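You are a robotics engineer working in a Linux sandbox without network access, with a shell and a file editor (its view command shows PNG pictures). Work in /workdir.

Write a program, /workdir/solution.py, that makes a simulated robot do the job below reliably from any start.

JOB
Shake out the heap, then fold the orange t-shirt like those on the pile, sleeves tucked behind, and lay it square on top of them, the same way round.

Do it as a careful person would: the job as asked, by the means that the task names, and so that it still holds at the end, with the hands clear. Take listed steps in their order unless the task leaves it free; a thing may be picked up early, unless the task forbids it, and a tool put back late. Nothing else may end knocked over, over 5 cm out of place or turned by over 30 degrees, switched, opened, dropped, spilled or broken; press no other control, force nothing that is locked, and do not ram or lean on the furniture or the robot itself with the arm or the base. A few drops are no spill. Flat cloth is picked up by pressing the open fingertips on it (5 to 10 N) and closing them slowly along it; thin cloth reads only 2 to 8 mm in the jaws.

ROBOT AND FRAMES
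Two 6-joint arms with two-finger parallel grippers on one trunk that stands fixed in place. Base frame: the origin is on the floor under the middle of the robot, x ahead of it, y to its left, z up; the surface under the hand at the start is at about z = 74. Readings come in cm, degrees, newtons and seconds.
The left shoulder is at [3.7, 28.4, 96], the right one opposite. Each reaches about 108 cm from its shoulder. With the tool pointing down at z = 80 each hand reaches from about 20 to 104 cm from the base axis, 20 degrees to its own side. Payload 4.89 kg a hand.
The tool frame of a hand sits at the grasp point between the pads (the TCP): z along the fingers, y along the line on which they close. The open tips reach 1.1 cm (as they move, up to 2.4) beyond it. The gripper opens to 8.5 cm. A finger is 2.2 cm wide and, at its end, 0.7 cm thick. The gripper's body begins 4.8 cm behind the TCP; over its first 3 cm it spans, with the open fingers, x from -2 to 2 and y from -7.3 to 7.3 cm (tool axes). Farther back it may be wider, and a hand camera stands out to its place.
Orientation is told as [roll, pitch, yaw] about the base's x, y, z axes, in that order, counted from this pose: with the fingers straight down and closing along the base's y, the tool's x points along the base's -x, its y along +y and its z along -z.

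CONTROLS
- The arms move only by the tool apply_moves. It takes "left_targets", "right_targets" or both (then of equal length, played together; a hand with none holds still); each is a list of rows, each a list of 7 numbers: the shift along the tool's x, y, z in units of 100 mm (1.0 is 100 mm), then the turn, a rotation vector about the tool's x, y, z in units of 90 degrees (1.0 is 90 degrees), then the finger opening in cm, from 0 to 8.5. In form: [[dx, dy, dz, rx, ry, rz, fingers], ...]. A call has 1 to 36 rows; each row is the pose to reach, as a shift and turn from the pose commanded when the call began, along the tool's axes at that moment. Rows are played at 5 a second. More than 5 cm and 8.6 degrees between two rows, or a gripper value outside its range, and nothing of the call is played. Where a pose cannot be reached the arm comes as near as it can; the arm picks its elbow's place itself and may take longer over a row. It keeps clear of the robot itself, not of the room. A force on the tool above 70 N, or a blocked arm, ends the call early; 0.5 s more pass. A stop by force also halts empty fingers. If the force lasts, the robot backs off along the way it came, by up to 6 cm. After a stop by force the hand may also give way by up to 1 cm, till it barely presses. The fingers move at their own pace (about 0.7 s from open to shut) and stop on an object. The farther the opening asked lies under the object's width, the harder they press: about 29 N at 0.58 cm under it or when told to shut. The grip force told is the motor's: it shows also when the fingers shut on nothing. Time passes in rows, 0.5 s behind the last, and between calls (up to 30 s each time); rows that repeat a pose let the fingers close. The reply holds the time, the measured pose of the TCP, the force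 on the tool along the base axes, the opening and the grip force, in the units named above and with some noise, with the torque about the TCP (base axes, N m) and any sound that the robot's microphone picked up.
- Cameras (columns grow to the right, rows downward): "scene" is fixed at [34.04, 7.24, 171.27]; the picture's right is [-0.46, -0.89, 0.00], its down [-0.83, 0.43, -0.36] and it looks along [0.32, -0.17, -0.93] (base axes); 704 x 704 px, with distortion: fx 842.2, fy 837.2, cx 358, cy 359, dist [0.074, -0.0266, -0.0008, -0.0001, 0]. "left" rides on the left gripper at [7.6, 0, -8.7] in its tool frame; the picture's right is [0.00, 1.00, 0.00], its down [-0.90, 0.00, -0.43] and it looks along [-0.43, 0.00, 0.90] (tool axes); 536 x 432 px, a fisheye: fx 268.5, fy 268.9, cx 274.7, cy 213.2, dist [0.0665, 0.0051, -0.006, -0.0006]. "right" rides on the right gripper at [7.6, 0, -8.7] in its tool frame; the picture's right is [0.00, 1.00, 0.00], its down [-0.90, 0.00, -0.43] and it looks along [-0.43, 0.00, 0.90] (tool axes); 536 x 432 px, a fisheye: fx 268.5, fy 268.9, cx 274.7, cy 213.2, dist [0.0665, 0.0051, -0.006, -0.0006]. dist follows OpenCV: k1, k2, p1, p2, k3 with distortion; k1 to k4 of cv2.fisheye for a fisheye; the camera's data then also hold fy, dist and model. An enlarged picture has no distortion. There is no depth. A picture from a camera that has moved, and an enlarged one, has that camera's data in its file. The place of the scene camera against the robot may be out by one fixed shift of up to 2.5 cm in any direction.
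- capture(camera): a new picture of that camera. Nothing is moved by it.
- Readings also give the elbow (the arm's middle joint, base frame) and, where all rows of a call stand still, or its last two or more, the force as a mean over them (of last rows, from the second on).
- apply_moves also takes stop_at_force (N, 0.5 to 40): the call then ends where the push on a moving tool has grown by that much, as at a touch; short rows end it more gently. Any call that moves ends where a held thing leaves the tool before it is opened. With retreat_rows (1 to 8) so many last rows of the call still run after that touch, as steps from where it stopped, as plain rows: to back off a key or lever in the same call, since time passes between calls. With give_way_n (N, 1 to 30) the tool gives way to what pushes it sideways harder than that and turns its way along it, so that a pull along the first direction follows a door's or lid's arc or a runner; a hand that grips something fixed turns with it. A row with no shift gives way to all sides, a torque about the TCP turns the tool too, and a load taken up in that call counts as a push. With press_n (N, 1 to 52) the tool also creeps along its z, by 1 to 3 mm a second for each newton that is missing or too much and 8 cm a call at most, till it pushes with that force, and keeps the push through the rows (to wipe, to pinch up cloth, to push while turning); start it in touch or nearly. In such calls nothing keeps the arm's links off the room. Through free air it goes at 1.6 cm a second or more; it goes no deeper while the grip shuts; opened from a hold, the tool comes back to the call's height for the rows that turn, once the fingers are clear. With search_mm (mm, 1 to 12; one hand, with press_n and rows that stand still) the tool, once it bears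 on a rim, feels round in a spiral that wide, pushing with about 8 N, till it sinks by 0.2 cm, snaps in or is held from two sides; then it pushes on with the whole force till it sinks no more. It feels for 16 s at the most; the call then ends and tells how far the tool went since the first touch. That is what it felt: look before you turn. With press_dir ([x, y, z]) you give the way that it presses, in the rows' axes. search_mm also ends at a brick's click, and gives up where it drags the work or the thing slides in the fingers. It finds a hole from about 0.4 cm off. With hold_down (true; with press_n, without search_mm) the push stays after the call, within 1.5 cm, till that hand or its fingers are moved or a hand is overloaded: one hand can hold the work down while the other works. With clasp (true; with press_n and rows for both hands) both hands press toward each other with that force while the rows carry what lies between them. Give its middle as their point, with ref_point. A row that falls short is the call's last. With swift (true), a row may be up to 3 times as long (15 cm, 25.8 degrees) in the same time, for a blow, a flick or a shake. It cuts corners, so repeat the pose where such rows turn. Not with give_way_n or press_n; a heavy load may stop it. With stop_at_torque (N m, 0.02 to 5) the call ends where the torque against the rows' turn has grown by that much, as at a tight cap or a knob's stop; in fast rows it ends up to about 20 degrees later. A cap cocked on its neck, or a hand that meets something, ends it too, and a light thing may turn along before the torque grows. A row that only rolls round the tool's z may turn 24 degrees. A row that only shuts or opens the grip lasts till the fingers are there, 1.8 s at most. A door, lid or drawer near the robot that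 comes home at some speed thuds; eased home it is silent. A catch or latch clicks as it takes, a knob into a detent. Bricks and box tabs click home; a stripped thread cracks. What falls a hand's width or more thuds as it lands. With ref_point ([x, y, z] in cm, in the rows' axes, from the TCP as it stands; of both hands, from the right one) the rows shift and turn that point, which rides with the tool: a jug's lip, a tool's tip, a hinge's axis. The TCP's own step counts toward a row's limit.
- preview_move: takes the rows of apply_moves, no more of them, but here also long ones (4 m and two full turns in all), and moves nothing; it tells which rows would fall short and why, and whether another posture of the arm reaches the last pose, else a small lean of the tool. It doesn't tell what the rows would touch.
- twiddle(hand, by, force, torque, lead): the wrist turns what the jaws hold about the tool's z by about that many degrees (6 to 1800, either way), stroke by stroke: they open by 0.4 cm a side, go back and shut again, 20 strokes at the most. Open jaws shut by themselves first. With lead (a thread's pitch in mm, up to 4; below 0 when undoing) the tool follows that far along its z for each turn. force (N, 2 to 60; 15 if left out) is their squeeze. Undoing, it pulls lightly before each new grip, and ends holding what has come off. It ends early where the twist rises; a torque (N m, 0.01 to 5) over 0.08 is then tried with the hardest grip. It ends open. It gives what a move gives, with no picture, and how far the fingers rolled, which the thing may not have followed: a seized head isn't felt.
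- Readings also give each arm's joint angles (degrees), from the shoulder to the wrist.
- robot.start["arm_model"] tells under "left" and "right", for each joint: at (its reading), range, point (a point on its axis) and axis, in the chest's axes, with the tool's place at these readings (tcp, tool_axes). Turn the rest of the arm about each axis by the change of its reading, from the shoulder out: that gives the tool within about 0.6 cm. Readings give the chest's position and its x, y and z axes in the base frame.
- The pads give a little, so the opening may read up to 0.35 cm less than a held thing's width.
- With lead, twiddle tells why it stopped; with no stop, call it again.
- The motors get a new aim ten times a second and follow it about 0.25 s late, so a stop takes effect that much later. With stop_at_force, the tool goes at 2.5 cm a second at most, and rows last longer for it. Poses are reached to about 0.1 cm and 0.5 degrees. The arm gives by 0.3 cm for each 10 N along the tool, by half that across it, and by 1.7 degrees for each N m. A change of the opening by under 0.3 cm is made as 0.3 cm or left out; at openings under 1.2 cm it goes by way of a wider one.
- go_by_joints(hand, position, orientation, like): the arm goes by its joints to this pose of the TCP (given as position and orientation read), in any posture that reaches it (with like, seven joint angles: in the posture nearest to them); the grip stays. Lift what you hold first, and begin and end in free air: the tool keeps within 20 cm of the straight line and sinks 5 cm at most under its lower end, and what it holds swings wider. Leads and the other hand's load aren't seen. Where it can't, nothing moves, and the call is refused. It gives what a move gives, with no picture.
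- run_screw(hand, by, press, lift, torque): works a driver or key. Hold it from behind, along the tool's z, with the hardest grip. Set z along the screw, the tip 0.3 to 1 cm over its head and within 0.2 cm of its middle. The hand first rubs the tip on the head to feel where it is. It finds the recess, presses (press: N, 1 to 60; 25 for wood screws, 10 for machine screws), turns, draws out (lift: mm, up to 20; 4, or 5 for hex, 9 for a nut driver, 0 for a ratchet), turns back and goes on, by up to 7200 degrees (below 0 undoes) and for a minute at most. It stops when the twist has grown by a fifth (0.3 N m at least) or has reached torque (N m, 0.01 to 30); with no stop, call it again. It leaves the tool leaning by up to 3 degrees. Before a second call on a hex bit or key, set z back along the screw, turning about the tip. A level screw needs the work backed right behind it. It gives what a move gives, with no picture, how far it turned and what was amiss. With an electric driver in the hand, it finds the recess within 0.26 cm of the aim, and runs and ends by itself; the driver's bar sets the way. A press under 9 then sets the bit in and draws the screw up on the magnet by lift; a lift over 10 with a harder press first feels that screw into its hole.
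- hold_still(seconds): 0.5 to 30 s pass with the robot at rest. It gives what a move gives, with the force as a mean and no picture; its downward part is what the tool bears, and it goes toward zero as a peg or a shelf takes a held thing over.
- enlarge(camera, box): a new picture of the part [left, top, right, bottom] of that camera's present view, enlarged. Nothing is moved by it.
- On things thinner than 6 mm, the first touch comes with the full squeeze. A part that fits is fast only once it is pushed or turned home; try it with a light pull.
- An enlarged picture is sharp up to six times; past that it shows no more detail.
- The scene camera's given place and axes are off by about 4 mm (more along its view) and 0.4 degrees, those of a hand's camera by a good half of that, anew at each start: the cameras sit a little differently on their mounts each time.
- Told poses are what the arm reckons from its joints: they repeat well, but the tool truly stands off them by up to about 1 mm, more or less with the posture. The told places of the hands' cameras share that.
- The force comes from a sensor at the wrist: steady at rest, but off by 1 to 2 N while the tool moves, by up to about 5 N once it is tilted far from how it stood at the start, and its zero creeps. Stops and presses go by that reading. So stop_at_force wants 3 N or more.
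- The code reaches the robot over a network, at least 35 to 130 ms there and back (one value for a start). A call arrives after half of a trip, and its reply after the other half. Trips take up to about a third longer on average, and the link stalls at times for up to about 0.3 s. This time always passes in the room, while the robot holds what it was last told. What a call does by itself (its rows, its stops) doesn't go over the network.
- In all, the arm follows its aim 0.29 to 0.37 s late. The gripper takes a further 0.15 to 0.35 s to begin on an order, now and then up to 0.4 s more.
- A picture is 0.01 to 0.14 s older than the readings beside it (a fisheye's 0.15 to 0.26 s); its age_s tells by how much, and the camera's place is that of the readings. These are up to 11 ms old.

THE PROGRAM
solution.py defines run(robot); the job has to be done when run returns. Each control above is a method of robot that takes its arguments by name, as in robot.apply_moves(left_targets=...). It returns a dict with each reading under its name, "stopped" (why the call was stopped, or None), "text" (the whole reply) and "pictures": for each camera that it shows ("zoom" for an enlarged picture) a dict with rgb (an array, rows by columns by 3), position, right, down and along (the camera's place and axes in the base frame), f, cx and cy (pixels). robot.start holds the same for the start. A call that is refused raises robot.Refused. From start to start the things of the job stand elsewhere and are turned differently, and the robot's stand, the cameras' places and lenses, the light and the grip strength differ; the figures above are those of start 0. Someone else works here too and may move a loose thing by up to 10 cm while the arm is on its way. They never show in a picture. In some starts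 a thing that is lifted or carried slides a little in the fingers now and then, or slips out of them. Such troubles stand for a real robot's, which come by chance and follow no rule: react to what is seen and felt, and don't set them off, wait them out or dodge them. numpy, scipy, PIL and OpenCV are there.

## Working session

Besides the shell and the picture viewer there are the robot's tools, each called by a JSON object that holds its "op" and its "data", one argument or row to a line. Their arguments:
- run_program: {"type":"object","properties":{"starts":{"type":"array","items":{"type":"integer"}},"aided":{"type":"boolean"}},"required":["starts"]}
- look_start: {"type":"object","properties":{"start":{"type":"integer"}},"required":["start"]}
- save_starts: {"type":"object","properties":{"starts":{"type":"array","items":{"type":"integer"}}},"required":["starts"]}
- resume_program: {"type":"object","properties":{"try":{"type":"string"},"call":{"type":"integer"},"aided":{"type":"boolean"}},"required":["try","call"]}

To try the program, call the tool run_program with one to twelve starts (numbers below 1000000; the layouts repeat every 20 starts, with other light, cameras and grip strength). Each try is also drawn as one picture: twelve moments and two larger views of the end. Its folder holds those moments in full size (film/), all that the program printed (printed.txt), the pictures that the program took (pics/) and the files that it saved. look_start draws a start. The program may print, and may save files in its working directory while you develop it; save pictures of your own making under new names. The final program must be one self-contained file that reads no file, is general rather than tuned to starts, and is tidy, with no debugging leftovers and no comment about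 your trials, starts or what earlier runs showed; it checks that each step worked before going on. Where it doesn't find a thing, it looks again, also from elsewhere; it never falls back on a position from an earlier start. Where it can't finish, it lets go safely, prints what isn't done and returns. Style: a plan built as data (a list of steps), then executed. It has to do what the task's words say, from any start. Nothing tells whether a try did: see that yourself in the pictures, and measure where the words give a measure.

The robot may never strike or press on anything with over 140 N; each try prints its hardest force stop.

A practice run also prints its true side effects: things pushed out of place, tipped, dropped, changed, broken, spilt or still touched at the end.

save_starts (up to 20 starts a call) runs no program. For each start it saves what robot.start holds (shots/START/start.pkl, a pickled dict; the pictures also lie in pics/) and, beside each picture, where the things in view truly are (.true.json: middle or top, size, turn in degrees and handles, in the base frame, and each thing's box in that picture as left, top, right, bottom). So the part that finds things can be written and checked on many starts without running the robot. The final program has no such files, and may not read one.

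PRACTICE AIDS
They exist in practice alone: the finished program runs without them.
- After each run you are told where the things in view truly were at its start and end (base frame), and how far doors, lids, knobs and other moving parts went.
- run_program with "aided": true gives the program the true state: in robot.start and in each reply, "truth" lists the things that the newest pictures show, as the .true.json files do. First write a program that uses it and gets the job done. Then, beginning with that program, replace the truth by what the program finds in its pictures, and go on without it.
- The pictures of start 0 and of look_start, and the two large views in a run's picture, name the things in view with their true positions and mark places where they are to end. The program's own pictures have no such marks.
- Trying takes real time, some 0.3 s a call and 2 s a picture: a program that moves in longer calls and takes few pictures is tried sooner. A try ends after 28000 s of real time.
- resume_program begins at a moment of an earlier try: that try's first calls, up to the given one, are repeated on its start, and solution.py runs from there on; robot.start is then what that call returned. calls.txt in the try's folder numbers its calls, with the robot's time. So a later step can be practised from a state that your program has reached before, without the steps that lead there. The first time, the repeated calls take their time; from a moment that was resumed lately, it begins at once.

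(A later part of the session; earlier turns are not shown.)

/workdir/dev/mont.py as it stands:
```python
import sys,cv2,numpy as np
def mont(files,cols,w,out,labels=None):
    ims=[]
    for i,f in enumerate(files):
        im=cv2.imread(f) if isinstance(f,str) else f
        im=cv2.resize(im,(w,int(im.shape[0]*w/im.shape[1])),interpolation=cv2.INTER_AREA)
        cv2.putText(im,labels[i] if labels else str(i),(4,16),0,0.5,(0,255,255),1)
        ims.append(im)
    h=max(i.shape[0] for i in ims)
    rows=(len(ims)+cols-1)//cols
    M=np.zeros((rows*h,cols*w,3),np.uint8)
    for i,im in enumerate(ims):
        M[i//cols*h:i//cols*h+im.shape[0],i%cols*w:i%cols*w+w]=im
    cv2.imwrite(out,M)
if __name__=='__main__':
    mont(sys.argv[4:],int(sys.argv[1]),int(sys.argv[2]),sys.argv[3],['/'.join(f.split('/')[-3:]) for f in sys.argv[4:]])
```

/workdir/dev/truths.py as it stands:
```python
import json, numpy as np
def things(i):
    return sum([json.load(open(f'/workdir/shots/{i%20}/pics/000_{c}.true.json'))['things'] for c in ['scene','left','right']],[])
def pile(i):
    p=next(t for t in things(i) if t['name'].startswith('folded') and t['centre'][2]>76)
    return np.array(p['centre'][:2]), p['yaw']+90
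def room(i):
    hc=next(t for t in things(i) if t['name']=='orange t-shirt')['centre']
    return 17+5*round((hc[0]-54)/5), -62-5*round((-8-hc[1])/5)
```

```bash
cd /workdir; sed -n 290,545p dev/src/d_job.py; cat dev/hooks2.py; cat dev/x6.py; cat /tmp/w/v6.sh; cat /tmp/w/sum.sh; cat /tmp/w/last.sh
```

```text
            return {h: at((self.room.near + x, self.lane(35) + SIDE[h] * half_span), TABLE_TOP + height) for h in HANDS}

        yaws = {h: -90 * SIDE[h] if half_span < 15 else arms.yaw[h] for h in HANDS}
        arms.move(arms.swing(goal(55, 66), yaws, rise=8 * all(tip[2] < 110 for tip in tips.values())))
        self.let_go({h: [arms.reach(h, tip)] for h, tip in goal(18, 4).items()})

    def withdraw(self, hand, first):
        """Open one hand and take it up and to its own side, beginning with these shares of the way along x, y, z."""
        arms = self.arms
        pose = arms.pose(hand).moved(opening=max(arms.grip[hand], 4.5))
        if arms.grip[hand] < pose.opening:
            arms.play({hand: [pose] * 3})
        rest = arms.reach(hand, (50, 30 * SIDE[hand], 130))
        if norm(rest.tip - pose.tip) > 2:
            arms.move({hand: [pose.moved(first * (rest.tip - pose.tip)), rest]})

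    def recover(self):
        """After a setback: lay the shirt down and free both hands, whatever stands in the way of one of them."""
        ways_out = [(0.15, 0.1, 0.4), (0, 0.5, 0.08), (0.6, 0, 0.08), (0, 0, 0.5)]
        for action, *arguments in [(self.put_down,)] + [(self.withdraw, h, first) for first in ways_out for h in HANDS]:
            try:
                action(*arguments)
            except Setback as trouble:
                print(f"While letting go: {trouble}")

    # ------------------------------------------------------------ the steps

    def survey(self):
        room = self.room
        pictures = next((pictures for pictures in self.overviews() if self.note_pile(pictures["right"])), None)
        if not pictures:
            raise Setback("no pile of folded shirts is to be seen")
        views = [top_view(pictures[h], TABLE_TOP) for h in HANDS]
        room.near, room.far = table_edges(views)
        starts = [GRID[thing][:, 1].min() for thing in patches(things_on_table(views[0], room), 4)]
        room.left = min([y for y in starts if y > room.right + 55] + [room.right + 90])
        self.clutter = grown(is_orange(views[0]) & (GRID[..., 1] >= room.left), 1.5)
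        self.feel_pile_top()
        self.measure_pile()

    def shake_out(self):
        shirt = self.find_shirt(0.8)
        if shirt:
            spot = shirt.corner(shirt.farthest_from(shirt.middle), 2.5 + 2 * (self.setbacks % 3))
            hand, height = "left" if spot[0][1] > 0 else "right", TABLE_TOP + 0.8
        else:
            shirt = self.find_on_pile()
            if not shirt:
                raise Setback("the shirt is neither on the table nor on the pile")
            spot = shirt.corner(self.pile.point(7, 9), 0)[0], self.pile.heading + 90
            hand, height = "right", self.room.pile_top + 1.8
        self.pinch({hand: spot}, 6, height=height)
        end = self.shake_by_one_end(hand)
        self.look()
        spot = self.shirt.corner(self.shirt.farthest_from(end))
        hand = "left" if spot[0][1] > 0 else "right"
        self.pinch({hand: spot})
        self.shake_by_one_end(hand)
        self.look()
        if norm(np.ptp(self.shirt.points, axis=0)) < 50:
            raise Setback("the shirt still lies in a heap")

    def spread_by(self, points):
        self.spread([self.shirt.corner(point) for point in sorted(points, key=bearing, reverse=True)], 22)

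    def spread_by_hem(self, hem):
        """Lay the shirt out from its hem corners, turned round if it would otherwise come to lie face down."""
        corners = sorted((hem.point(side * (HALF_BODY + 2), -2) for side in (1, -1)), key=bearing, reverse=True)
        turns_over = toward(hem.heading) @ toward(bearing(corners[0] - corners[1]) - 90) < 0
        spots = [self.shirt.corner(corner) for corner in corners]
        if self.shirt.shows_print(hem) if turns_over else abs(wrap(hem.heading)) < 20:
            self.turn_round(spots)
        else:
            self.spread(spots, 10)

    def open_up(self):
        end = self.shirt.farthest_from(self.shirt.middle)
        self.spread_by([end, self.shirt.farthest_from(end)])
        if self.shirt.area < 1400:
            raise Setback("the shirt stays bunched")

    def lay_flat(self):
        for _ in range(9):
            shirt, hem = self.shirt, self.shirt.hem()
            self.neck, gap = shirt.neck()
            flat = gap < 0.7 and np.diff(shirt.extents(self.neck, 0, [-32, -42, -52])).min() > 2 * HALF_BODY - 1.2
            if flat and shirt.shows_print(self.neck, 2.2):
                return
            if hem and (abs(wrap(hem.heading)) >= 20 or flat and not shirt.shows_print(hem)):
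                self.spread_by_hem(hem)
            else:
                self.spread_by(shirt.free_ends())
        raise Setback("the shirt does not lie flat and face up")

    def find_folds(self, thickness):
        """Look at the shirt once its lower half is behind. Returns how far the fold lies below the neck."""
        self.look(thickness)
        shirt = self.shirt
        top = shirt.points[:, 0].max()
        guess = Frame(np.array([top - 1.5, self.neck.origin[1]]), 0)
        neck, gap = min((shirt.fit([COLLAR], Frame(guess.point(across, 0), 0)) for across in (-4, 0, 4)),
                        key=lambda fit: fit[1])
        depth = -np.median(shirt.extents(neck, 1, np.arange(-10, 11))[:, 0])
        self.neck, _ = shirt.fit([COLLAR, [(0, -depth), (12, -depth)]], neck)
        if abs(depth - self.pile.length) > 6 or not shirt.shows_print(neck, 4):
            raise Setback("the fold came undone")
        self.insist(gap < 0.8, "the collar does not lie flat")
        return depth

    def fold_lower_half(self):
        arms, neck = self.arms, self.neck
        depth, y = self.pile.length + HEM_FOLD_EXTRA, self.lane(31)
        self.pinch({h: (neck.point(20 * SIDE[h], -depth), neck.heading) for h in HANDS}, 3.5, 0)
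        ends = {h: at((37, y + 20.2 * SIDE[h]), TABLE_TOP + 1.5) for h in HANDS}
        hang = {h: ends[h] + (depth + 8, 0, depth + 1.5) for h in HANDS}
        arms.move({h: [arms.pose(h).moved((0, 0, 10)), arms.reach(h, hang[h], arms.yaw[h] - neck.heading)]
                   for h in HANDS}, settle=2)
        ways = {h: arms.line(h, hang[h], ends[h], 4) for h in HANDS}
        self.let_go(ways, {h: way[-1].moved((-4, 0, 0)) for h, way in ways.items()}, 3.5)
        self.neck = Frame(np.array([35 + depth, y]), 0)
        self.fold_depth = self.find_folds(1.2)
        self.insist(abs(self.fold_depth - depth) < TOLERANCE, "the fold is not at the pile's length")

    def tuck(self, hand, holds, start, end, surface, travel, height):
        """Fold the side of this hand behind, with its sleeve, while the shirt's frame goes from start to end."""
        side = SIDE[hand]
        leans = {hand: -20 * side, OTHER[hand]: 0}

        def stations(frame, shares):
            return [self.station(holds, frame.shifted(-side * inward * travel, inward), surface + 2 + up * (height - 2),
                                 leans, most_lag=24) for inward, up in shares]

        self.take_hold(holds, start, surface + 0.8)
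        self.arms.move(as_ways(stations(start, [(0.3, 0.34), (0.65, 0.67), (1, 1)])), 4, settle=2)
        last, swept = self.landing(holds, end, surface + 2, leans)
        self.let_go(as_ways(stations(end, [(1, 0.88), (0.65, 0.56), (0.3, 0.25)]) + [last]), swept, 3.5)

    def right_edge(self):
        """How far the shirt reaches to the right of its midline, from the fold up to the shoulder."""
        return -self.shirt.extents(self.neck, 0, np.arange(3 - self.fold_depth, -5))[:, 0]

    def check_right_edge(self):
        self.insist(np.abs(self.right_edge() - self.pile.width / 2).max() < TOLERANCE, "the right side is not straight")

    def tuck_right_side(self):
        half = self.pile.width / 2
        holds = {"left": Hold(4.6 - half, -8.7, -90, 6.8), "right": Hold(3.2 - half, 3.3 - self.fold_depth, -90, 5.5)}
        self.tuck("right", holds, self.neck, self.neck.shifted(-1, 0), TABLE_TOP, 22, 26)
        self.fold_depth = self.find_folds(1.6)
        self.check_right_edge()

    def slide_onto_pile(self):
        """Carry the folded side over the pile, as far as the left hand reaches; the open side trails."""
        self.measure_pile()
        top, leans = self.room.pile_top, dict.fromkeys(HANDS, -24)
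        edge = self.right_edge()
        holds = {"left": Hold(6.3 - edge[:4].mean(), 5.2 - self.fold_depth, 180, 6.2),
                 "right": Hold(4.3 - edge[-4:].mean(), -6.5, -90, 5.5, 1.8)}
        for short in range(12):
            goal = self.place_on_pile().shifted(short - SLIDE_PAST, 0)
            last, swept = self.landing(holds, goal, top + 1.9, leans)
            if not last["left"].strain and not swept["left"].strain:
                break
        self.take_hold(holds, self.neck, TABLE_TOP + 1.2)
        start = self.neck.shifted(-3, 0)
        distance = norm(goal.origin - start.origin)
        stations = [self.station(holds, start, TABLE_TOP + 4)]
        stations += [self.station(holds, goal.toward(start, min(rest / distance, 0.8)), top + 7.5, leans, most_lag=8)
                     for rest in (27, 18, 9)]
        self.let_go(as_ways(stations + [last]), swept, 3.2, stations[:1:-1])

    def draw_into_place(self):
        """With the right hand alone, draw the folded side on until it lies along the pile's edge."""
        top, leans = self.room.pile_top, {"right": -24}
        goal = self.place_on_pile().shifted(-SLIDE_PAST, 0)
        self.offset = self.look_on_pile()
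        for _ in range(2):
            if self.offset[0] < 0.2:
                break
            holds = {"right": Hold(4.3 - np.median(self.right_edge()), -1 - self.fold_depth / 2, -90, 5.5, 1.8)}
            self.take_hold(holds, self.neck, top + 1.2)
            last, swept = self.landing(holds, goal, top + 1.9, leans)
            self.let_go(as_ways([self.station(holds, self.neck, top + 1.9), last]), swept, 1.5)
            self.offset = self.look_on_pile()
        if norm(self.offset) > 5:
            raise Setback("the shirt has not come to lie over the pile")
        self.check_right_edge()

    def tuck_left_side(self):
        half, depth, top = self.pile.width / 2, self.fold_depth, self.room.pile_top
        across, up = self.offset
        start = self.place_on_pile().shifted(min(across, -1.2), up)
        holds = {"left": Hold(half - 2.7, 3.3 - depth, 90, 5.5), "right": Hold(half - 3.3, -8.7, 90, 6.8)}
        corner = self.station(holds, start, top + 0.8)["left"]
        if corner.strain or abs(corner.axes[2, 1]) > 0.04:
            holds["left"] = Hold(half - 2.5, 3.5 - depth, 165, 4.1, 3)
        self.tuck("left", holds, start, start.shifted(0.3 - min(across, 0), -up / 2), top, 18.5, 21)

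    def check_stack(self):
        self.look_on_pile()
        shirt, pile = self.shirt, self.pile
        box, stack = shirt.box(), self.stack.box()
        bare = grown(self.stack.mask & ~shirt.mask, -TOLERANCE / 2).any()
        over = max(stack.width - pile.width, stack.length - pile.length) > TOLERANCE
        self.insist(not bare and not over, "it does not lie square on the pile")
        self.insist(max(abs(box.width - pile.width), abs(box.length - pile.length)) < TOLERANCE, "it has not the pile's size")
        self.insist(box.beyond(shirt.points).max() < STICKING_OUT, "something sticks out")


@dataclass
class Step:
    name: str
    action: Callable
    arguments: tuple = ()


PLAN = [
    Step("find the table and the pile", Job.survey),
    Step("shake out the heap", Job.shake_out),
    Step("open the shirt until its hem is free", Job.open_up),
    Step("lay it flat and face up", Job.lay_flat),
    Step("fold the lower half behind", Job.fold_lower_half),
    Step("tuck the right side and sleeve behind", Job.tuck_right_side),
    Step("bring the folded side over the pile", Job.slide_onto_pile),
    Step("draw it to the pile's edge", Job.draw_into_place),
    Step("tuck the left side and sleeve behind and lay the shirt down", Job.tuck_left_side),
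    Step("see that it lies square on the pile", Job.check_stack),
]
RESTART_STEP = 1
MOST_SETBACKS = 12
LAST_ROUND_AFTER_S = 1500


def run(robot):
    job, index = Job(robot), 0
    while index < len(PLAN):
        step = PLAN[index]
        try:
            step.action(job, *step.arguments)
            index += 1
        except Setback as setback:
            print(f"Could not {step.name}: {setback}")
            job.setbacks += 1
            job.recover()
            if job.last_round or job.setbacks > MOST_SETBACKS:
                print("Not done: " + "; ".join(step.name for step in PLAN[index:]))
                return
            job.last_round = job.arms.state["clock"] > LAST_ROUND_AFTER_S
            index = min(index, RESTART_STEP)
    print("The shirt lies folded on the pile.")
    for flaw in job.flaws:
        print(f"Not done neatly: {flaw}")


import time as _time, pickle as _pickle
class _Spy:
    def __init__(self, robot):
        self._r = robot; self.start = robot.start; self.Refused = robot.Refused; self.n = 0; self.clock = robot.start['clock']; self.truth = robot.start.get('truth'); self.pics = {}; self.k = 0; self.step = ''
    def shirt(self):
        return next((t for t in (self.truth or []) if t['name'] == 'orange t-shirt'), None)
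    def __getattr__(self, name):
        f = getattr(self._r, name)
        def call(**kw):
            t = _time.time(); r = f(**kw); self.n += 1
            if r.get('truth') and any(t['name'] == 'orange t-shirt' for t in r['truth']): self.truth = r['truth']
            self.pics.update(r.get('pictures') or {})
            if name == 'apply_moves':
                hs = [h for h in ('left', 'right') if h + '_targets' in kw]
                print('   #%d rows %d t %.1f +%.1f real %.0f' % (self.n, len(kw[hs[0] + '_targets']), r['clock'], r['clock'] - self.clock, _time.time() - t),
                      *['%s %s %s o%.2f F%s' % (h[0].upper(), np.round(r[h + '_position'], 1).tolist(), np.round(r[h + '_orientation']).astype(int).tolist(), r[h + '_opening'], r[h + '_wrist_force']) for h in hs],
                      {k: v for k, v in kw.items() if 'targets' not in k} or '', (r['stopped'] or '')[:90],
                      *[l for l in r['text'].split('\n') if not l.startswith(('left_', 'right_', 'chest', 'clock', 'left joints', 'right joints', 'stopped', 'stops so'))])
            self.clock = r.get('clock', self.clock)
            return r
        return call
def _dump(job, kind, o):
    s = job.robot; s.k += 1
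    _pickle.dump(dict(pics=dict(s.pics), truth=s.truth, room=dict(job.room.__dict__), call=s.n, pile=dict(job.pile.__dict__), neck=job.neck and dict(job.neck.__dict__), depth=job.fold_depth, pile_top=job.room.pile_top, before=job.pile_picture if kind == 'final' else None), open('look%02d_%s.pkl' % (s.k, kind), 'wb'))
    t = s.shirt()
    print('LOOK', s.k, kind, 'call', s.n, 'area', o and o.area, t and (t['own_corners'], t['neck'], t['lies_open'], t['top_z']))
def _wrap(name, after=None, before=None):
    f = getattr(Job, name)
    def g(self, *a, **k):
        if before: before(self, *a)
        r = f(self, *a, **k)
        if after: after(self, r)
        return r
    setattr(Job, name, g)
_wrap('find_shirt', lambda j, o: _dump(j, j.robot.step, o))
_wrap('find_on_pile', lambda j, o: _dump(j, 'final', o))
_wrap('measure_pile', lambda j, o: print('PILE', j.pile.middle.round(2), j.pile, j.room))
def _neck(j, r):
    b, u = j.shirt.box(), j.stack.box(); d = cv2.distanceTransform((j.stack.mask & ~j.shirt.mask).astype(np.uint8), cv2.DIST_L2, 5).max() * CELL * 2
    print('ONPILE mid', r.round(1), 'turn %.1f' % (j.neck.heading - j.pile.heading), 'edge', j.right_edge()[::5].round(1), 'box %.1f x %.1f' % (b.width, b.length), 'stack %.1f x %.1f' % (u.width, u.length), 'bare %.1f out %.1f' % (d, b.beyond(j.shirt.points).max()))
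_wrap('look_on_pile', _neck)
_wrap('find_folds', lambda j, d: print('FOLDS depth %.1f' % d, j.neck.origin.round(1), round(j.neck.heading, 1), 'edges', j.shirt.extents(j.neck, 0, np.arange(2 - d, -4, 4)).T.round(1).tolist()))
_wrap('turn_round', None, lambda j, *a: print('TURN ROUND'))
def _insist(self, neat, complaint):
    if not neat:
        print('FLAW', complaint)
        if STRICT and not self.last_round: raise Setback(complaint)
Job.insist = _insist
def _named(step):
    f = step.action
    def g(job, *a):
        job.robot.step = f.__name__.replace('_', '') + ''.join(a); print('STEP', step.name, 'call', job.robot.n, 't', job.robot.clock)
        return f(job, *a)
    step.action = g
for _s in PLAN: _named(_s)
_run = run
def run(robot):
    try:
        spy = _Spy(robot); configure(spy); _run(spy)
    finally:
        print('.' * 10 + '\n' + (' ' * 199 + '\n') * 14)
STRICT = False
def configure(robot): pass
_tuck = Job.tuck
def resumed(job):
    restore(job)
    job.fold_depth, job.offset = 36.2, np.array([-1.5, -0.7])
    half, depth = job.pile.width / 2, job.fold_depth
    def tuck(self, hand, holds, *a):
        holds['left'] = VARIANT
        _tuck(self, hand, holds, *a)
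    Job.tuck = tuck
    job.tuck_left_side()
    job.view_pile(); _dump(job, 'final', None)
PLAN[:] = [Step('resume', resumed)]
MOST_SETBACKS = 0
cd /workdir; sed "s/VARIANT/$1/" dev/x6.py > dev/x6v.py; sh dev/bx.sh x6v runs/026_start67/look11_final.pkl
cd /workdir; for d in $(ls -d runs/$1_* | sort -t t -k3 -n); do echo "== $(basename $d) $(grep -E '^LOOK|TURN' $d/printed.txt | awk '{ if ($1=="LOOK") printf "%s:%d ", substr($3,1,2), $7; else printf "[T] " }' | cut -c1-230)"; grep -E "${2:-VARIANT|ONPILE|FLAW|Could|While|Error|Not done}" $d/printed.txt | cut -c1-200; done
cd /workdir; python3 /tmp/w/fin.py ${4:-6} ${5:-330} ${3:-/tmp/w/a.png} $(for d in $(ls -d runs/$1_* | sort -t t -k3 -n); do ls $d/look*.pkl | tail -${2:-1} | head -1; done)
```

```bash
cd /workdir; sh /tmp/w/sum.sh 033 "FOLDS|ONPILE|FLAW|Could|While|Error|Not done" | cut -c1-150 | head -150
```

```text
== 033_start62 sh:369 sh:977 sh:971 op:2453 la:2570 la:3027 [T] la:1611 la:2890 fo:1743 tu:1406 fi:1242 fi:992 
FOLDS depth 35.7 [70.9  6.1] 0.7 edges [[-22.5, -22.6, -24.9, -26.2, -25.5, -25.8, -25.3, -19.6], [25.6, 25.6, 26.5, 28.2, 29.7, 30.7, 30.9, 24.1]]
FOLDS depth 35.6 [70.7  5.6] -0.1 edges [[-14.2, -14.2, -14.2, -14.2, -14.5, -14.2, -14.2, -14.2], [25.2, 24.9, 26.2, 27.7, 29.2, 30.0, 30.2, 23.5]]
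ONPILE mid [-1.5 -1.2] turn -0.4 edge [15.1 15.  14.5 14.1 13.8 13. ] box 36.5 x 36.5 stack 36.5 x 36.7 bare 0.5 out 0.6
ONPILE mid [-0.3 -0.4] turn 0.3 edge [15.5 15.6 15.  15.  14.5 14.4] box 28.8 x 36.6 stack 28.8 x 36.9 bare 0.5 out 0.7
== 033_start63 sh:420 sh:750 sh:839 op:2128 la:2498 la:3005 fo:1740 sh:1751 sh:1202 sh:1263 op:1805 la:2702 la:2090 la:2465 la:2905 fo:1744 tu:1351 fi
FOLDS depth 37.3 [72.6  8.7] -0.9 edges [[-22.8, -23.2, -23.2, -28.6, -28.5, -28.2, -27.9, -25.4], [22.1, 22.2, 23.5, 24.8, 26.4, 27.7, 26.0, 22.6]]
FLAW the fold is not at the pile's length
Could not fold the lower half behind: the fold is not at the pile's length
FOLDS depth 35.7 [71.1  8.5] -0.7 edges [[-23.5, -24.0, -27.9, -29.4, -29.8, -30.8, -25.2, -20.4], [23.9, 23.5, 24.0, 26.1, 28.1, 30.4, 27.9, 21.5]]
FOLDS depth 35.5 [71.1  8.1] -0.9 edges [[-14.0, -14.4, -14.6, -14.8, -14.7, -14.7, -14.3, -13.8], [23.5, 23.0, 23.3, 25.6, 27.5, 30.0, 28.3, 21.1]]
ONPILE mid [-1.2 -1.3] turn -1.2 edge [15.  14.8 14.4 13.7 12.7 12.5] box 35.9 x 36.6 stack 35.9 x 36.6 bare 0.5 out 0.6
ONPILE mid [-0.4 -0.3] turn -1.1 edge [15.6 15.4 14.9 14.5 13.8 13.4] box 28.0 x 35.8 stack 28.3 x 36.1 bare 1.5 out 0.6
Could not finish: forced
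FOLDS depth 35.4 [70.8  9.6] -0.2 edges [[-24.6, -24.5, -25.5, -28.5, -29.0, -29.0, -27.7, -21.2], [23.1, 22.6, 22.6, 24.2, 25.4, 27.2, 24.9, 21.2]]
FOLDS depth 35.1 [70.3  9.5] 0.2 edges [[-13.7, -14.0, -14.2, -14.5, -14.5, -14.5, -14.5, -14.3], [23.0, 22.5, 22.4, 23.9, 25.4, 27.2, 25.1, 21.1]]
ONPILE mid [-1.4 -0.9] turn -1.1 edge [13.7 14.  13.6 13.2 13.2 13.3] box 35.3 x 35.6 stack 35.5 x 35.8 bare 1.5 out 0.8
ONPILE mid [-1.1 -0.4] turn -3.1 edge [14.5 14.4 14.  13.9 13.8 13.9] box 28.7 x 35.2 stack 28.7 x 35.2 bare 0.7 out 0.5
== 033_start72 sh:370 sh:820 sh:877 op:2193 la:2608 la:2980 [T] la:1753 la:2867 fo:1746 tu:1387 fi:1249 fi:987 
FOLDS depth 36.5 [71.1 -1.2] -0.9 edges [[-23.7, -23.7, -25.3, -27.5, -29.2, -27.9, -26.3, -23.0], [23.0, 23.5, 24.1, 25.9, 28.0, 28.8, 29.3, 22.9]]
FOLDS depth 35.9 [71.2 -0.7] -0.2 edges [[-14.5, -15.3, -15.0, -15.0, -15.0, -14.9, -15.4, -15.4], [22.6, 23.4, 23.9, 25.9, 27.7, 28.5, 28.5, 22.0]]
ONPILE mid [-0.7 -0.8] turn 0.1 edge [14.8 15.6 15.2 15.1 14.6 14.7] box 36.9 x 36.7 stack 36.9 x 36.7 bare 0.5 out 0.4
ONPILE mid [-0.5  0.4] turn -0.6 edge [15.2 15.8 15.6 15.4 15.  14.9] box 29.1 x 37.3 stack 29.1 x 37.3 bare 2.1 out 1.2
== 033_start73 sh:414 sh:969 sh:947 op:2093 la:2600 la:3037 fo:1716 tu:1350 fi:1187 fi:973 
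FOLDS depth 35.9 [71.1  6.2] 0.0 edges [[-23.0, -23.0, -22.8, -27.8, -28.5, -27.8, -27.8, -22.8], [23.4, 23.6, 24.6, 26.6, 28.1, 29.9, 25.9, 23.4]]
FOLDS depth 35.6 [70.8  6.6] 1.9 edges [[-13.4, -14.3, -14.7, -15.0, -15.2, -15.3, -15.2, -14.8], [23.3, 23.9, 24.0, 26.1, 27.5, 28.9, 26.0, 23.1]]
ONPILE mid [-1.   0.3] turn 0.5 edge [13.9 13.9 13.7 13.2 13.5 13.8] box 35.7 x 35.4 stack 35.7 x 36.5 bare 1.0 out 1.0
ONPILE mid [0.  0.6] turn 0.5 edge [14.4 14.7 14.7 14.5 14.3 14.6] box 28.4 x 36.4 stack 28.4 x 36.9 bare 1.5 out 0.2
== 033_start77 sh:353 sh:816 sh:1057 op:1884 la:2525 la:2999 [T] la:1502 la:2870 fo:1753 tu:1338 fi:1140 fi:942 
FOLDS depth 35.5 [70.   6.1] -0.8 edges [[-24.7, -24.6, -25.3, -27.0, -32.5, -31.6, -26.6, -22.8], [24.2, 24.0, 26.4, 26.9, 28.0, 28.3, 28.3, 19.1]]
FOLDS depth 35.1 [69.6  5.3] -1.4 edges [[-14.0, -13.9, -14.0, -13.9, -13.8, -14.0, -13.9, -14.1], [24.0, 24.1, 26.7, 27.2, 28.1, 28.7, 28.5, 18.6]]
ONPILE mid [-1.1  0. ] turn -0.4 edge [12.7 12.5 12.3 12.4 12.7 12.6] box 34.4 x 35.6 stack 34.4 x 35.9 bare 1.0 out 0.4
ONPILE mid [-0.7 -0.1] turn 1.0 edge [13.  13.7 13.6 13.6 13.8 14. ] box 26.9 x 36.9 stack 26.9 x 36.9 bare 1.0 out 1.3
== 033_start78 sh:443 sh:972 sh:911 op:2601 la:2950 fo:1732 tu:1352 fi:1226 fi:1022 
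FOLDS depth 36.6 [71.   0.9] 0.7 edges [[-23.6, -23.6, -23.2, -28.0, -28.3, -30.3, -26.1, -23.2], [24.6, 24.0, 23.7, 24.7, 25.6, 26.1, 26.6, 21.5]]
FOLDS depth 36.7 [70.7  0.6] 1.5 edges [[-14.2, -14.4, -14.5, -14.3, -14.4, -14.0, -14.1, -14.0], [24.7, 24.1, 23.7, 24.4, 25.5, 26.2, 26.6, 22.0]]
ONPILE mid [-1.1  0.1] turn 0.0 edge [14.1 14.3 14.1 13.4 13.3 13.3] box 35.6 x 37.1 stack 35.6 x 37.4 bare 0.5 out 0.8
ONPILE mid [-0.5  0.4] turn 1.4 edge [14.5 14.8 14.5 14.1 14.  13.9] box 28.2 x 38.3 stack 28.2 x 38.3 bare 0.5 out 0.5
== 033_start85 sh:371 sh:873 sh:920 op:1422 la:2770 la:2557 la:2798 la:2642 [T] la:1243 la:2957 fo:1827 tu:1412 fi:1214 fi:943 sh:0 fi:943 sh:685 sh:9
FOLDS depth 37.2 [71.2  8.7] -1.6 edges [[-26.0, -25.6, -25.3, -25.7, -26.6, -27.5, -28.6, -26.0], [22.5, 22.6, 26.4, 27.5, 27.9, 28.0, 28.4, 23.2]]
FOLDS depth 37.2 [70.9  8.1] 0.1 edges [[-12.4, -12.9, -13.1, -13.1, -13.4, -13.4, -13.2, -13.4], [23.5, 23.3, 23.5, 28.5, 28.8, 28.8, 29.0, 24.7]]
ONPILE mid [-1.   0.2] turn -1.2 edge [12.2 11.7 12.4 12.4 12.4 12.2] box 34.5 x 37.9 stack 34.5 x 38.2 bare 1.1 out 1.1
ONPILE mid [-0.6  0.2] turn -1.9 edge [12.  11.9 12.  11.9 12.9 12.6] box 26.2 x 39.4 stack 27.4 x 39.0 bare 2.0 out 0.4
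FLAW it does not lie square on the pile
Could not see that it lies square on the pile: it does not lie square on the pile
FOLDS depth 37.6 [71.6  6.8] 0.9 edges [[-22.1, -22.4, -23.9, -25.5, -27.1, -27.9, -27.9, -23.5], [24.9, 25.1, 24.8, 28.9, 29.9, 31.6, 32.0, 24.2]]
FOLDS depth 37.6 [71.7  6.8] 0.1 edges [[-14.8, -15.1, -14.9, -15.1, -15.1, -14.9, -14.9, -14.6], [24.3, 24.3, 24.3, 28.8, 29.8, 31.5, 31.0, 24.0]]
ONPILE mid [-1.4  0.2] turn -2.5 edge [13.3 13.1 13.5 13.5 13.5 13.6] box 36.1 x 38.7 stack 36.1 x 38.7 bare 2.2 out 0.3
ONPILE mid [-0.6  0.4] turn -3.2 edge [14.1 13.8 13.8 13.7 13.8 13.9] box 27.9 x 38.4 stack 27.9 x 38.7 bare 1.0 out 0.5
FLAW it does not lie square on the pile
Could not see that it lies square on the pile: it does not lie square on the pile
FOLDS depth 38.3 [73.   8.1] 0.7 edges [[-23.7, -23.8, -23.6, -26.9, -26.9, -27.0, -27.3, -21.8, -19.1], [24.7, 24.4, 24.1, 24.5, 25.7, 27.2, 28.9, 25
FLAW the fold is not at the pile's length
FOLDS depth 37.5 [72.2  7.3] -3.2 edges [[-15.7, -16.2, -16.0, -15.5, -15.3, -14.8, -14.6, -14.4], [21.8, 22.1, 22.3, 24.0, 25.5, 27.4, 29.1, 22.1]]
ONPILE mid [-1.8  0. ] turn -1.4 edge [15.8 15.2 14.3 14.2 14.3 14.3] box 36.9 x 37.5 stack 37.2 x 37.6 bare 1.1 out 2.1
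ONPILE mid [-0.4  0.5] turn -0.0 edge [16.4 16.  15.4 15.1 15.2 15.5] box 29.9 x 39.3 stack 29.9 x 39.2 bare 1.4 out 1.0
FLAW it does not lie square on the pile
FLAW it has not the pile's size
== 033_start89 sh:358 sh:890 sh:1115 op:1398 sh:1397 sh:897 sh:979 op:2089 la:3024 la:2648 la:2742 la:2463 la:2849 la:2699 la:2947 [T] la:1600 la:2938
Could not open the shirt until its hem is free: the shirt stays bunched
FOLDS depth 37.0 [71.2  2.6] 0.8 edges [[-23.5, -23.3, -28.1, -29.4, -30.2, -33.8, -28.1, -23.6], [24.2, 25.1, 24.6, 25.3, 26.7, 28.2, 28.9, 23.6]]
FOLDS depth 36.3 [70.8  2.6] -0.3 edges [[-15.1, -15.3, -15.0, -15.3, -15.2, -15.0, -14.7, -14.7], [24.1, 24.4, 24.1, 25.2, 26.7, 28.2, 29.0, 22.5]]
ONPILE mid [-0.6 -0.1] turn 0.5 edge [15.3 15.6 14.8 14.2 14.5 13.9] box 35.7 x 36.9 stack 35.7 x 36.9 bare 0.5 out 0.8
ONPILE mid [-0.3  0.4] turn -3.2 edge [15.1 14.5 13.9 13.3 12.4 12.1] box 26.7 x 37.3 stack 28.7 x 37.7 bare 3.0 out 0.9
FLAW it does not lie square on the pile
Could not see that it lies square on the pile: it does not lie square on the pile
FOLDS depth 35.5 [71.1  2. ] 0.7 edges [[-24.0, -24.0, -28.1, -29.1, -31.4, -31.4, -26.5, -23.3], [24.0, 24.2, 23.6, 24.3, 25.0, 27.5, 26.9, 19.4]]
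FOLDS depth 34.7 [70.6  1.7] 0.8 edges [[-15.1, -15.1, -15.2, -15.2, -15.3, -15.1, -14.7, -14.7], [24.1, 24.3, 23.8, 24.5, 25.4, 28.1, 26.8, 20.0]]
ONPILE mid [-0.7  0.5] turn -0.7 edge [14.9 14.9 14.8 14.3 14.  13.7] box 35.7 x 36.7 stack 36.2 x 36.9 bare 1.5 out 0.5
ONPILE mid [0.3 0.6] turn 0.4 edge [15.2 15.5 15.3 15.1 15.1 14.7] box 28.5 x 36.2 stack 28.5 x 36.5 bare 1.0 out 1.0
Could not finish: forced
Not done: finish
== 033_start90 sh:367 sh:964 sh:878 op:2028 la:2437 la:3107 [T] la:1615 la:2777 fo:1685 tu:1305 fi:1185 fi:961 
FOLDS depth 35.4 [70.6  7.7] 0.6 edges [[-22.9, -23.0, -26.5, -27.0, -28.1, -29.6, -22.4, -20.4], [24.5, 24.2, 25.4, 26.1, 26.9, 27.6, 27.0, 21.5]]
FOLDS depth 35.3 [70.   7.4] 2.3 edges [[-12.7, -13.1, -13.3, -13.4, -13.3, -13.5, -13.6, -13.6], [24.3, 23.9, 25.2, 26.3, 26.6, 27.0, 27.1, 21.4]]
ONPILE mid [-1.9  0.2] turn -2.5 edge [13.2 13.2 13.1 12.5 12.4 12.1] box 35.6 x 36.5 stack 35.5 x 36.7 bare 1.5 out 1.0
ONPILE mid [-0.   0.5] turn -1.0 edge [14.3 14.3 14.1 14.2 14.  14. ] box 27.7 x 36.0 stack 27.7 x 36.2 bare 0.5 out 0.8
== 033_start91 sh:369 sh:939 sh:905 op:2021 la:2663 la:2855 la:2571 la:2895 fo:1672 tu:1262 fi:1133 fi:926 
FOLDS depth 34.7 [70.3  5.4] 0.4 edges [[-25.0, -25.2, -27.3, -28.8, -29.3, -31.9, -25.9, -23.2], [22.5, 21.9, 22.4, 24.4, 26.1, 27.8, 23.8, 20.3]]
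FOLDS depth 34.5 [70.4  4.7] 0.6 edges [[-13.2, -13.8, -13.8, -13.8, -13.9, -13.9, -13.7, -13.8], [22.9, 22.4, 22.9, 24.8, 26.8, 28.5, 24.2, 20.4]]
ONPILE mid [-1.4 -0.6] turn -1.5 edge [12.9 13.3 13.2 12.9 12.5 12.5] box 34.7 x 35.3 stack 35.0 x 35.4 bare 1.5 out 0.9
ONPILE mid [-0.5 -0.2] turn -0.6 edge [13.1 13.5 13.5 13.5 13.5 13.5] box 27.7 x 35.4 stack 27.7 x 35.4 bare 1.8 out 0.2
== 033_start94 sh:363 sh:862 sh:968 op:2353 la:2532 la:2904 [T] la:1455 la:2966 fo:1701 tu:1338 fi:1196 fi:946 
FOLDS depth 34.9 [70.7  7.3] 1.0 edges [[-23.3, -23.1, -24.2, -25.5, -26.6, -27.9, -25.2, -21.0], [25.1, 25.1, 25.5, 26.9, 28.6, 29.8, 28.7, 22.4]]
FOLDS depth 34.7 [70.2  7.4] 1.4 edges [[-14.2, -14.3, -13.9, -14.0, -13.8, -13.9, -13.5, -13.9], [25.0, 24.9, 25.3, 26.7, 28.3, 29.5, 28.7, 21.8]]
ONPILE mid [-1.1 -0.3] turn -2.3 edge [14.9 14.5 14.1 13.7 13.  12.3] box 35.7 x 36.0 stack 35.7 x 36.3 bare 0.5 out 0.8
ONPILE mid [-0.3 -0.3] turn -1.9 edge [14.8 14.7 14.3 14.  13.3 12.7] box 28.4 x 35.9 stack 28.2 x 35.9 bare 2.5 out 1.0
== 033_start119 sh:421 sh:1025 sh:936 op:2289 la:2724 [T] la:1394 la:3046 la:2692 la:3011 fo:1767 sh:1776 sh:1013 sh:995 op:2107 la:2930 la:2678 la:30
FOLDS depth 37.6 [72.6 -0.4] -1.1 edges [[-23.3, -23.3, -23.4, -25.6, -28.3, -29.2, -27.1, -24.3], [22.8, 23.2, 23.2, 25.6, 26.9, 27.7, 27.8, 23.6]]
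FLAW the fold is not at the pile's length
Could not fold the lower half behind: the fold is not at the pile's length
FOLDS depth 35.5 [71.4  1.4] 2.7 edges [[-23.4, -23.3, -26.0, -26.7, -27.9, -29.6, -25.0, -20.4], [24.1, 24.4, 26.7, 28.5, 29.1, 28.9, 27.5, 21.5]]
FOLDS depth 35.4 [71.2  1.2] 3.3 edges [[-14.3, -14.8, -15.0, -15.0, -15.2, -15.0, -15.0, -14.7], [23.4, 23.9, 26.2, 28.4, 29.0, 29.0, 27.3, 21.3]]
ONPILE mid [ 5.9 -0.3] turn -0.7 edge [15.2 15.2 14.8 14.6 13.9 13.9] box 29.5 x 35.2 stack 34.2 x 35.8 bare 5.5 out 0.4
ONPILE mid [-0.6 -0.4] turn 3.2 edge [12.8 13.4 13.6 13.2 13.3 13.2] box 34.8 x 35.5 stack 34.8 x 35.7 bare 1.5 out 0.5
ONPILE mid [ 0.2 -0.3] turn 4.7 edge [13.3 14.1 14.1 13.8 14.1 14.4] box 27.9 x 36.2 stack 28.0 x 36.5 bare 1.5 out 1.0
```

```bash
cd /workdir; cat /tmp/w/fin.py; F=""; for s in 72 89 94 62; do F="$F $(ls runs/033_start$s/look*.pkl | tail -2)"; done; echo $F; python3 /tmp/w/fin.py 4 440 /tmp/w/a.png $F
```

```text
"""usage: fin.py cols width out globs : final/packet views in the true pile frame"""
import sys, glob, pickle, os, re
sys.path.insert(0,'/workdir/dev')
import numpy as np, cv2
from main import *
from mont import mont
import truths
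def view(pic, frame, z, half=(22,26), res=0.1):
    us=np.arange(half[0],-half[0],-res); vs=np.arange(half[1],-half[1],-res)
    U,V=np.meshgrid(us,vs)
    G=frame.point(U,V)
    px=project(pic,np.dstack([G,np.full(G.shape[:2],z)])).astype(np.float32)
    im=cv2.remap(pic['rgb'],px[...,0],px[...,1],cv2.INTER_CUBIC)[...,::-1].copy()
    g=150/np.median(im[200:320,150:290,2])
    im=np.clip(im*g*1.25,0,255).astype(np.uint8)
    def P(p):
        l=frame.local(np.asarray(p)); return np.stack([(half[0]-l[...,0])/res,(half[1]-l[...,1])/res],-1).astype(np.int32)
    return im,P
def outline_table(d,th=1.6):
    pic=d['pics']['zoom']; room=d['room']
    m=is_orange(top_view(pic,74+th/2))&(GRID[...,1]>room['right']-1)&(GRID[...,1]<room['left'])
    return Outline(patches(m,50)[0])
if __name__=='__main__':
    fs=[]
    for p in sys.argv[4:]: fs+=sorted(glob.glob(p),key=lambda f:(f.split('/')[-2][:3],int(re.search(r'start(\d+)',f)[1]),f))
    ims=[];labs=[]
    for f in fs:
        d=pickle.load(open(f,'rb')); pic=d['pics']['zoom']; s=int(re.search(r'start(\d+)',f)[1])
        if 'final' in f:
            c,h=truths.pile(s); pb=Box(**d['pile'])
            if norm(pb.middle-c)>2.5: c,h=pb.middle+(0.4,-0.4),pb.heading+2
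            fr=Frame(c,h); im,P=view(pic,fr,78.8)
        else:
            b=outline_table(d).box(); fr=Frame(b.middle,b.heading); im,P=view(pic,fr,74.8)
        cs=fr.point(np.array([1,-1,-1,1])*14.3,np.array([-1,-1,1,1])*18.6)
        cv2.polylines(im,[P(cs)],True,(0,255,0),1)
        ims.append(im); labs.append(f.split('/')[-2]+' '+os.path.basename(f)[4:-4])
    mont(ims,int(sys.argv[1]),int(sys.argv[2]),sys.argv[3],labs)
runs/033_start72/look11_final.pkl runs/033_start72/look12_final.pkl runs/033_start89/look34_final.pkl runs/033_start89/look35_final.pkl runs/033_start94/look11_final.pkl runs/033_start94/look12_final.pkl runs/033_start62/look11_final.pkl runs/033_start62/look12_final.pkl
```

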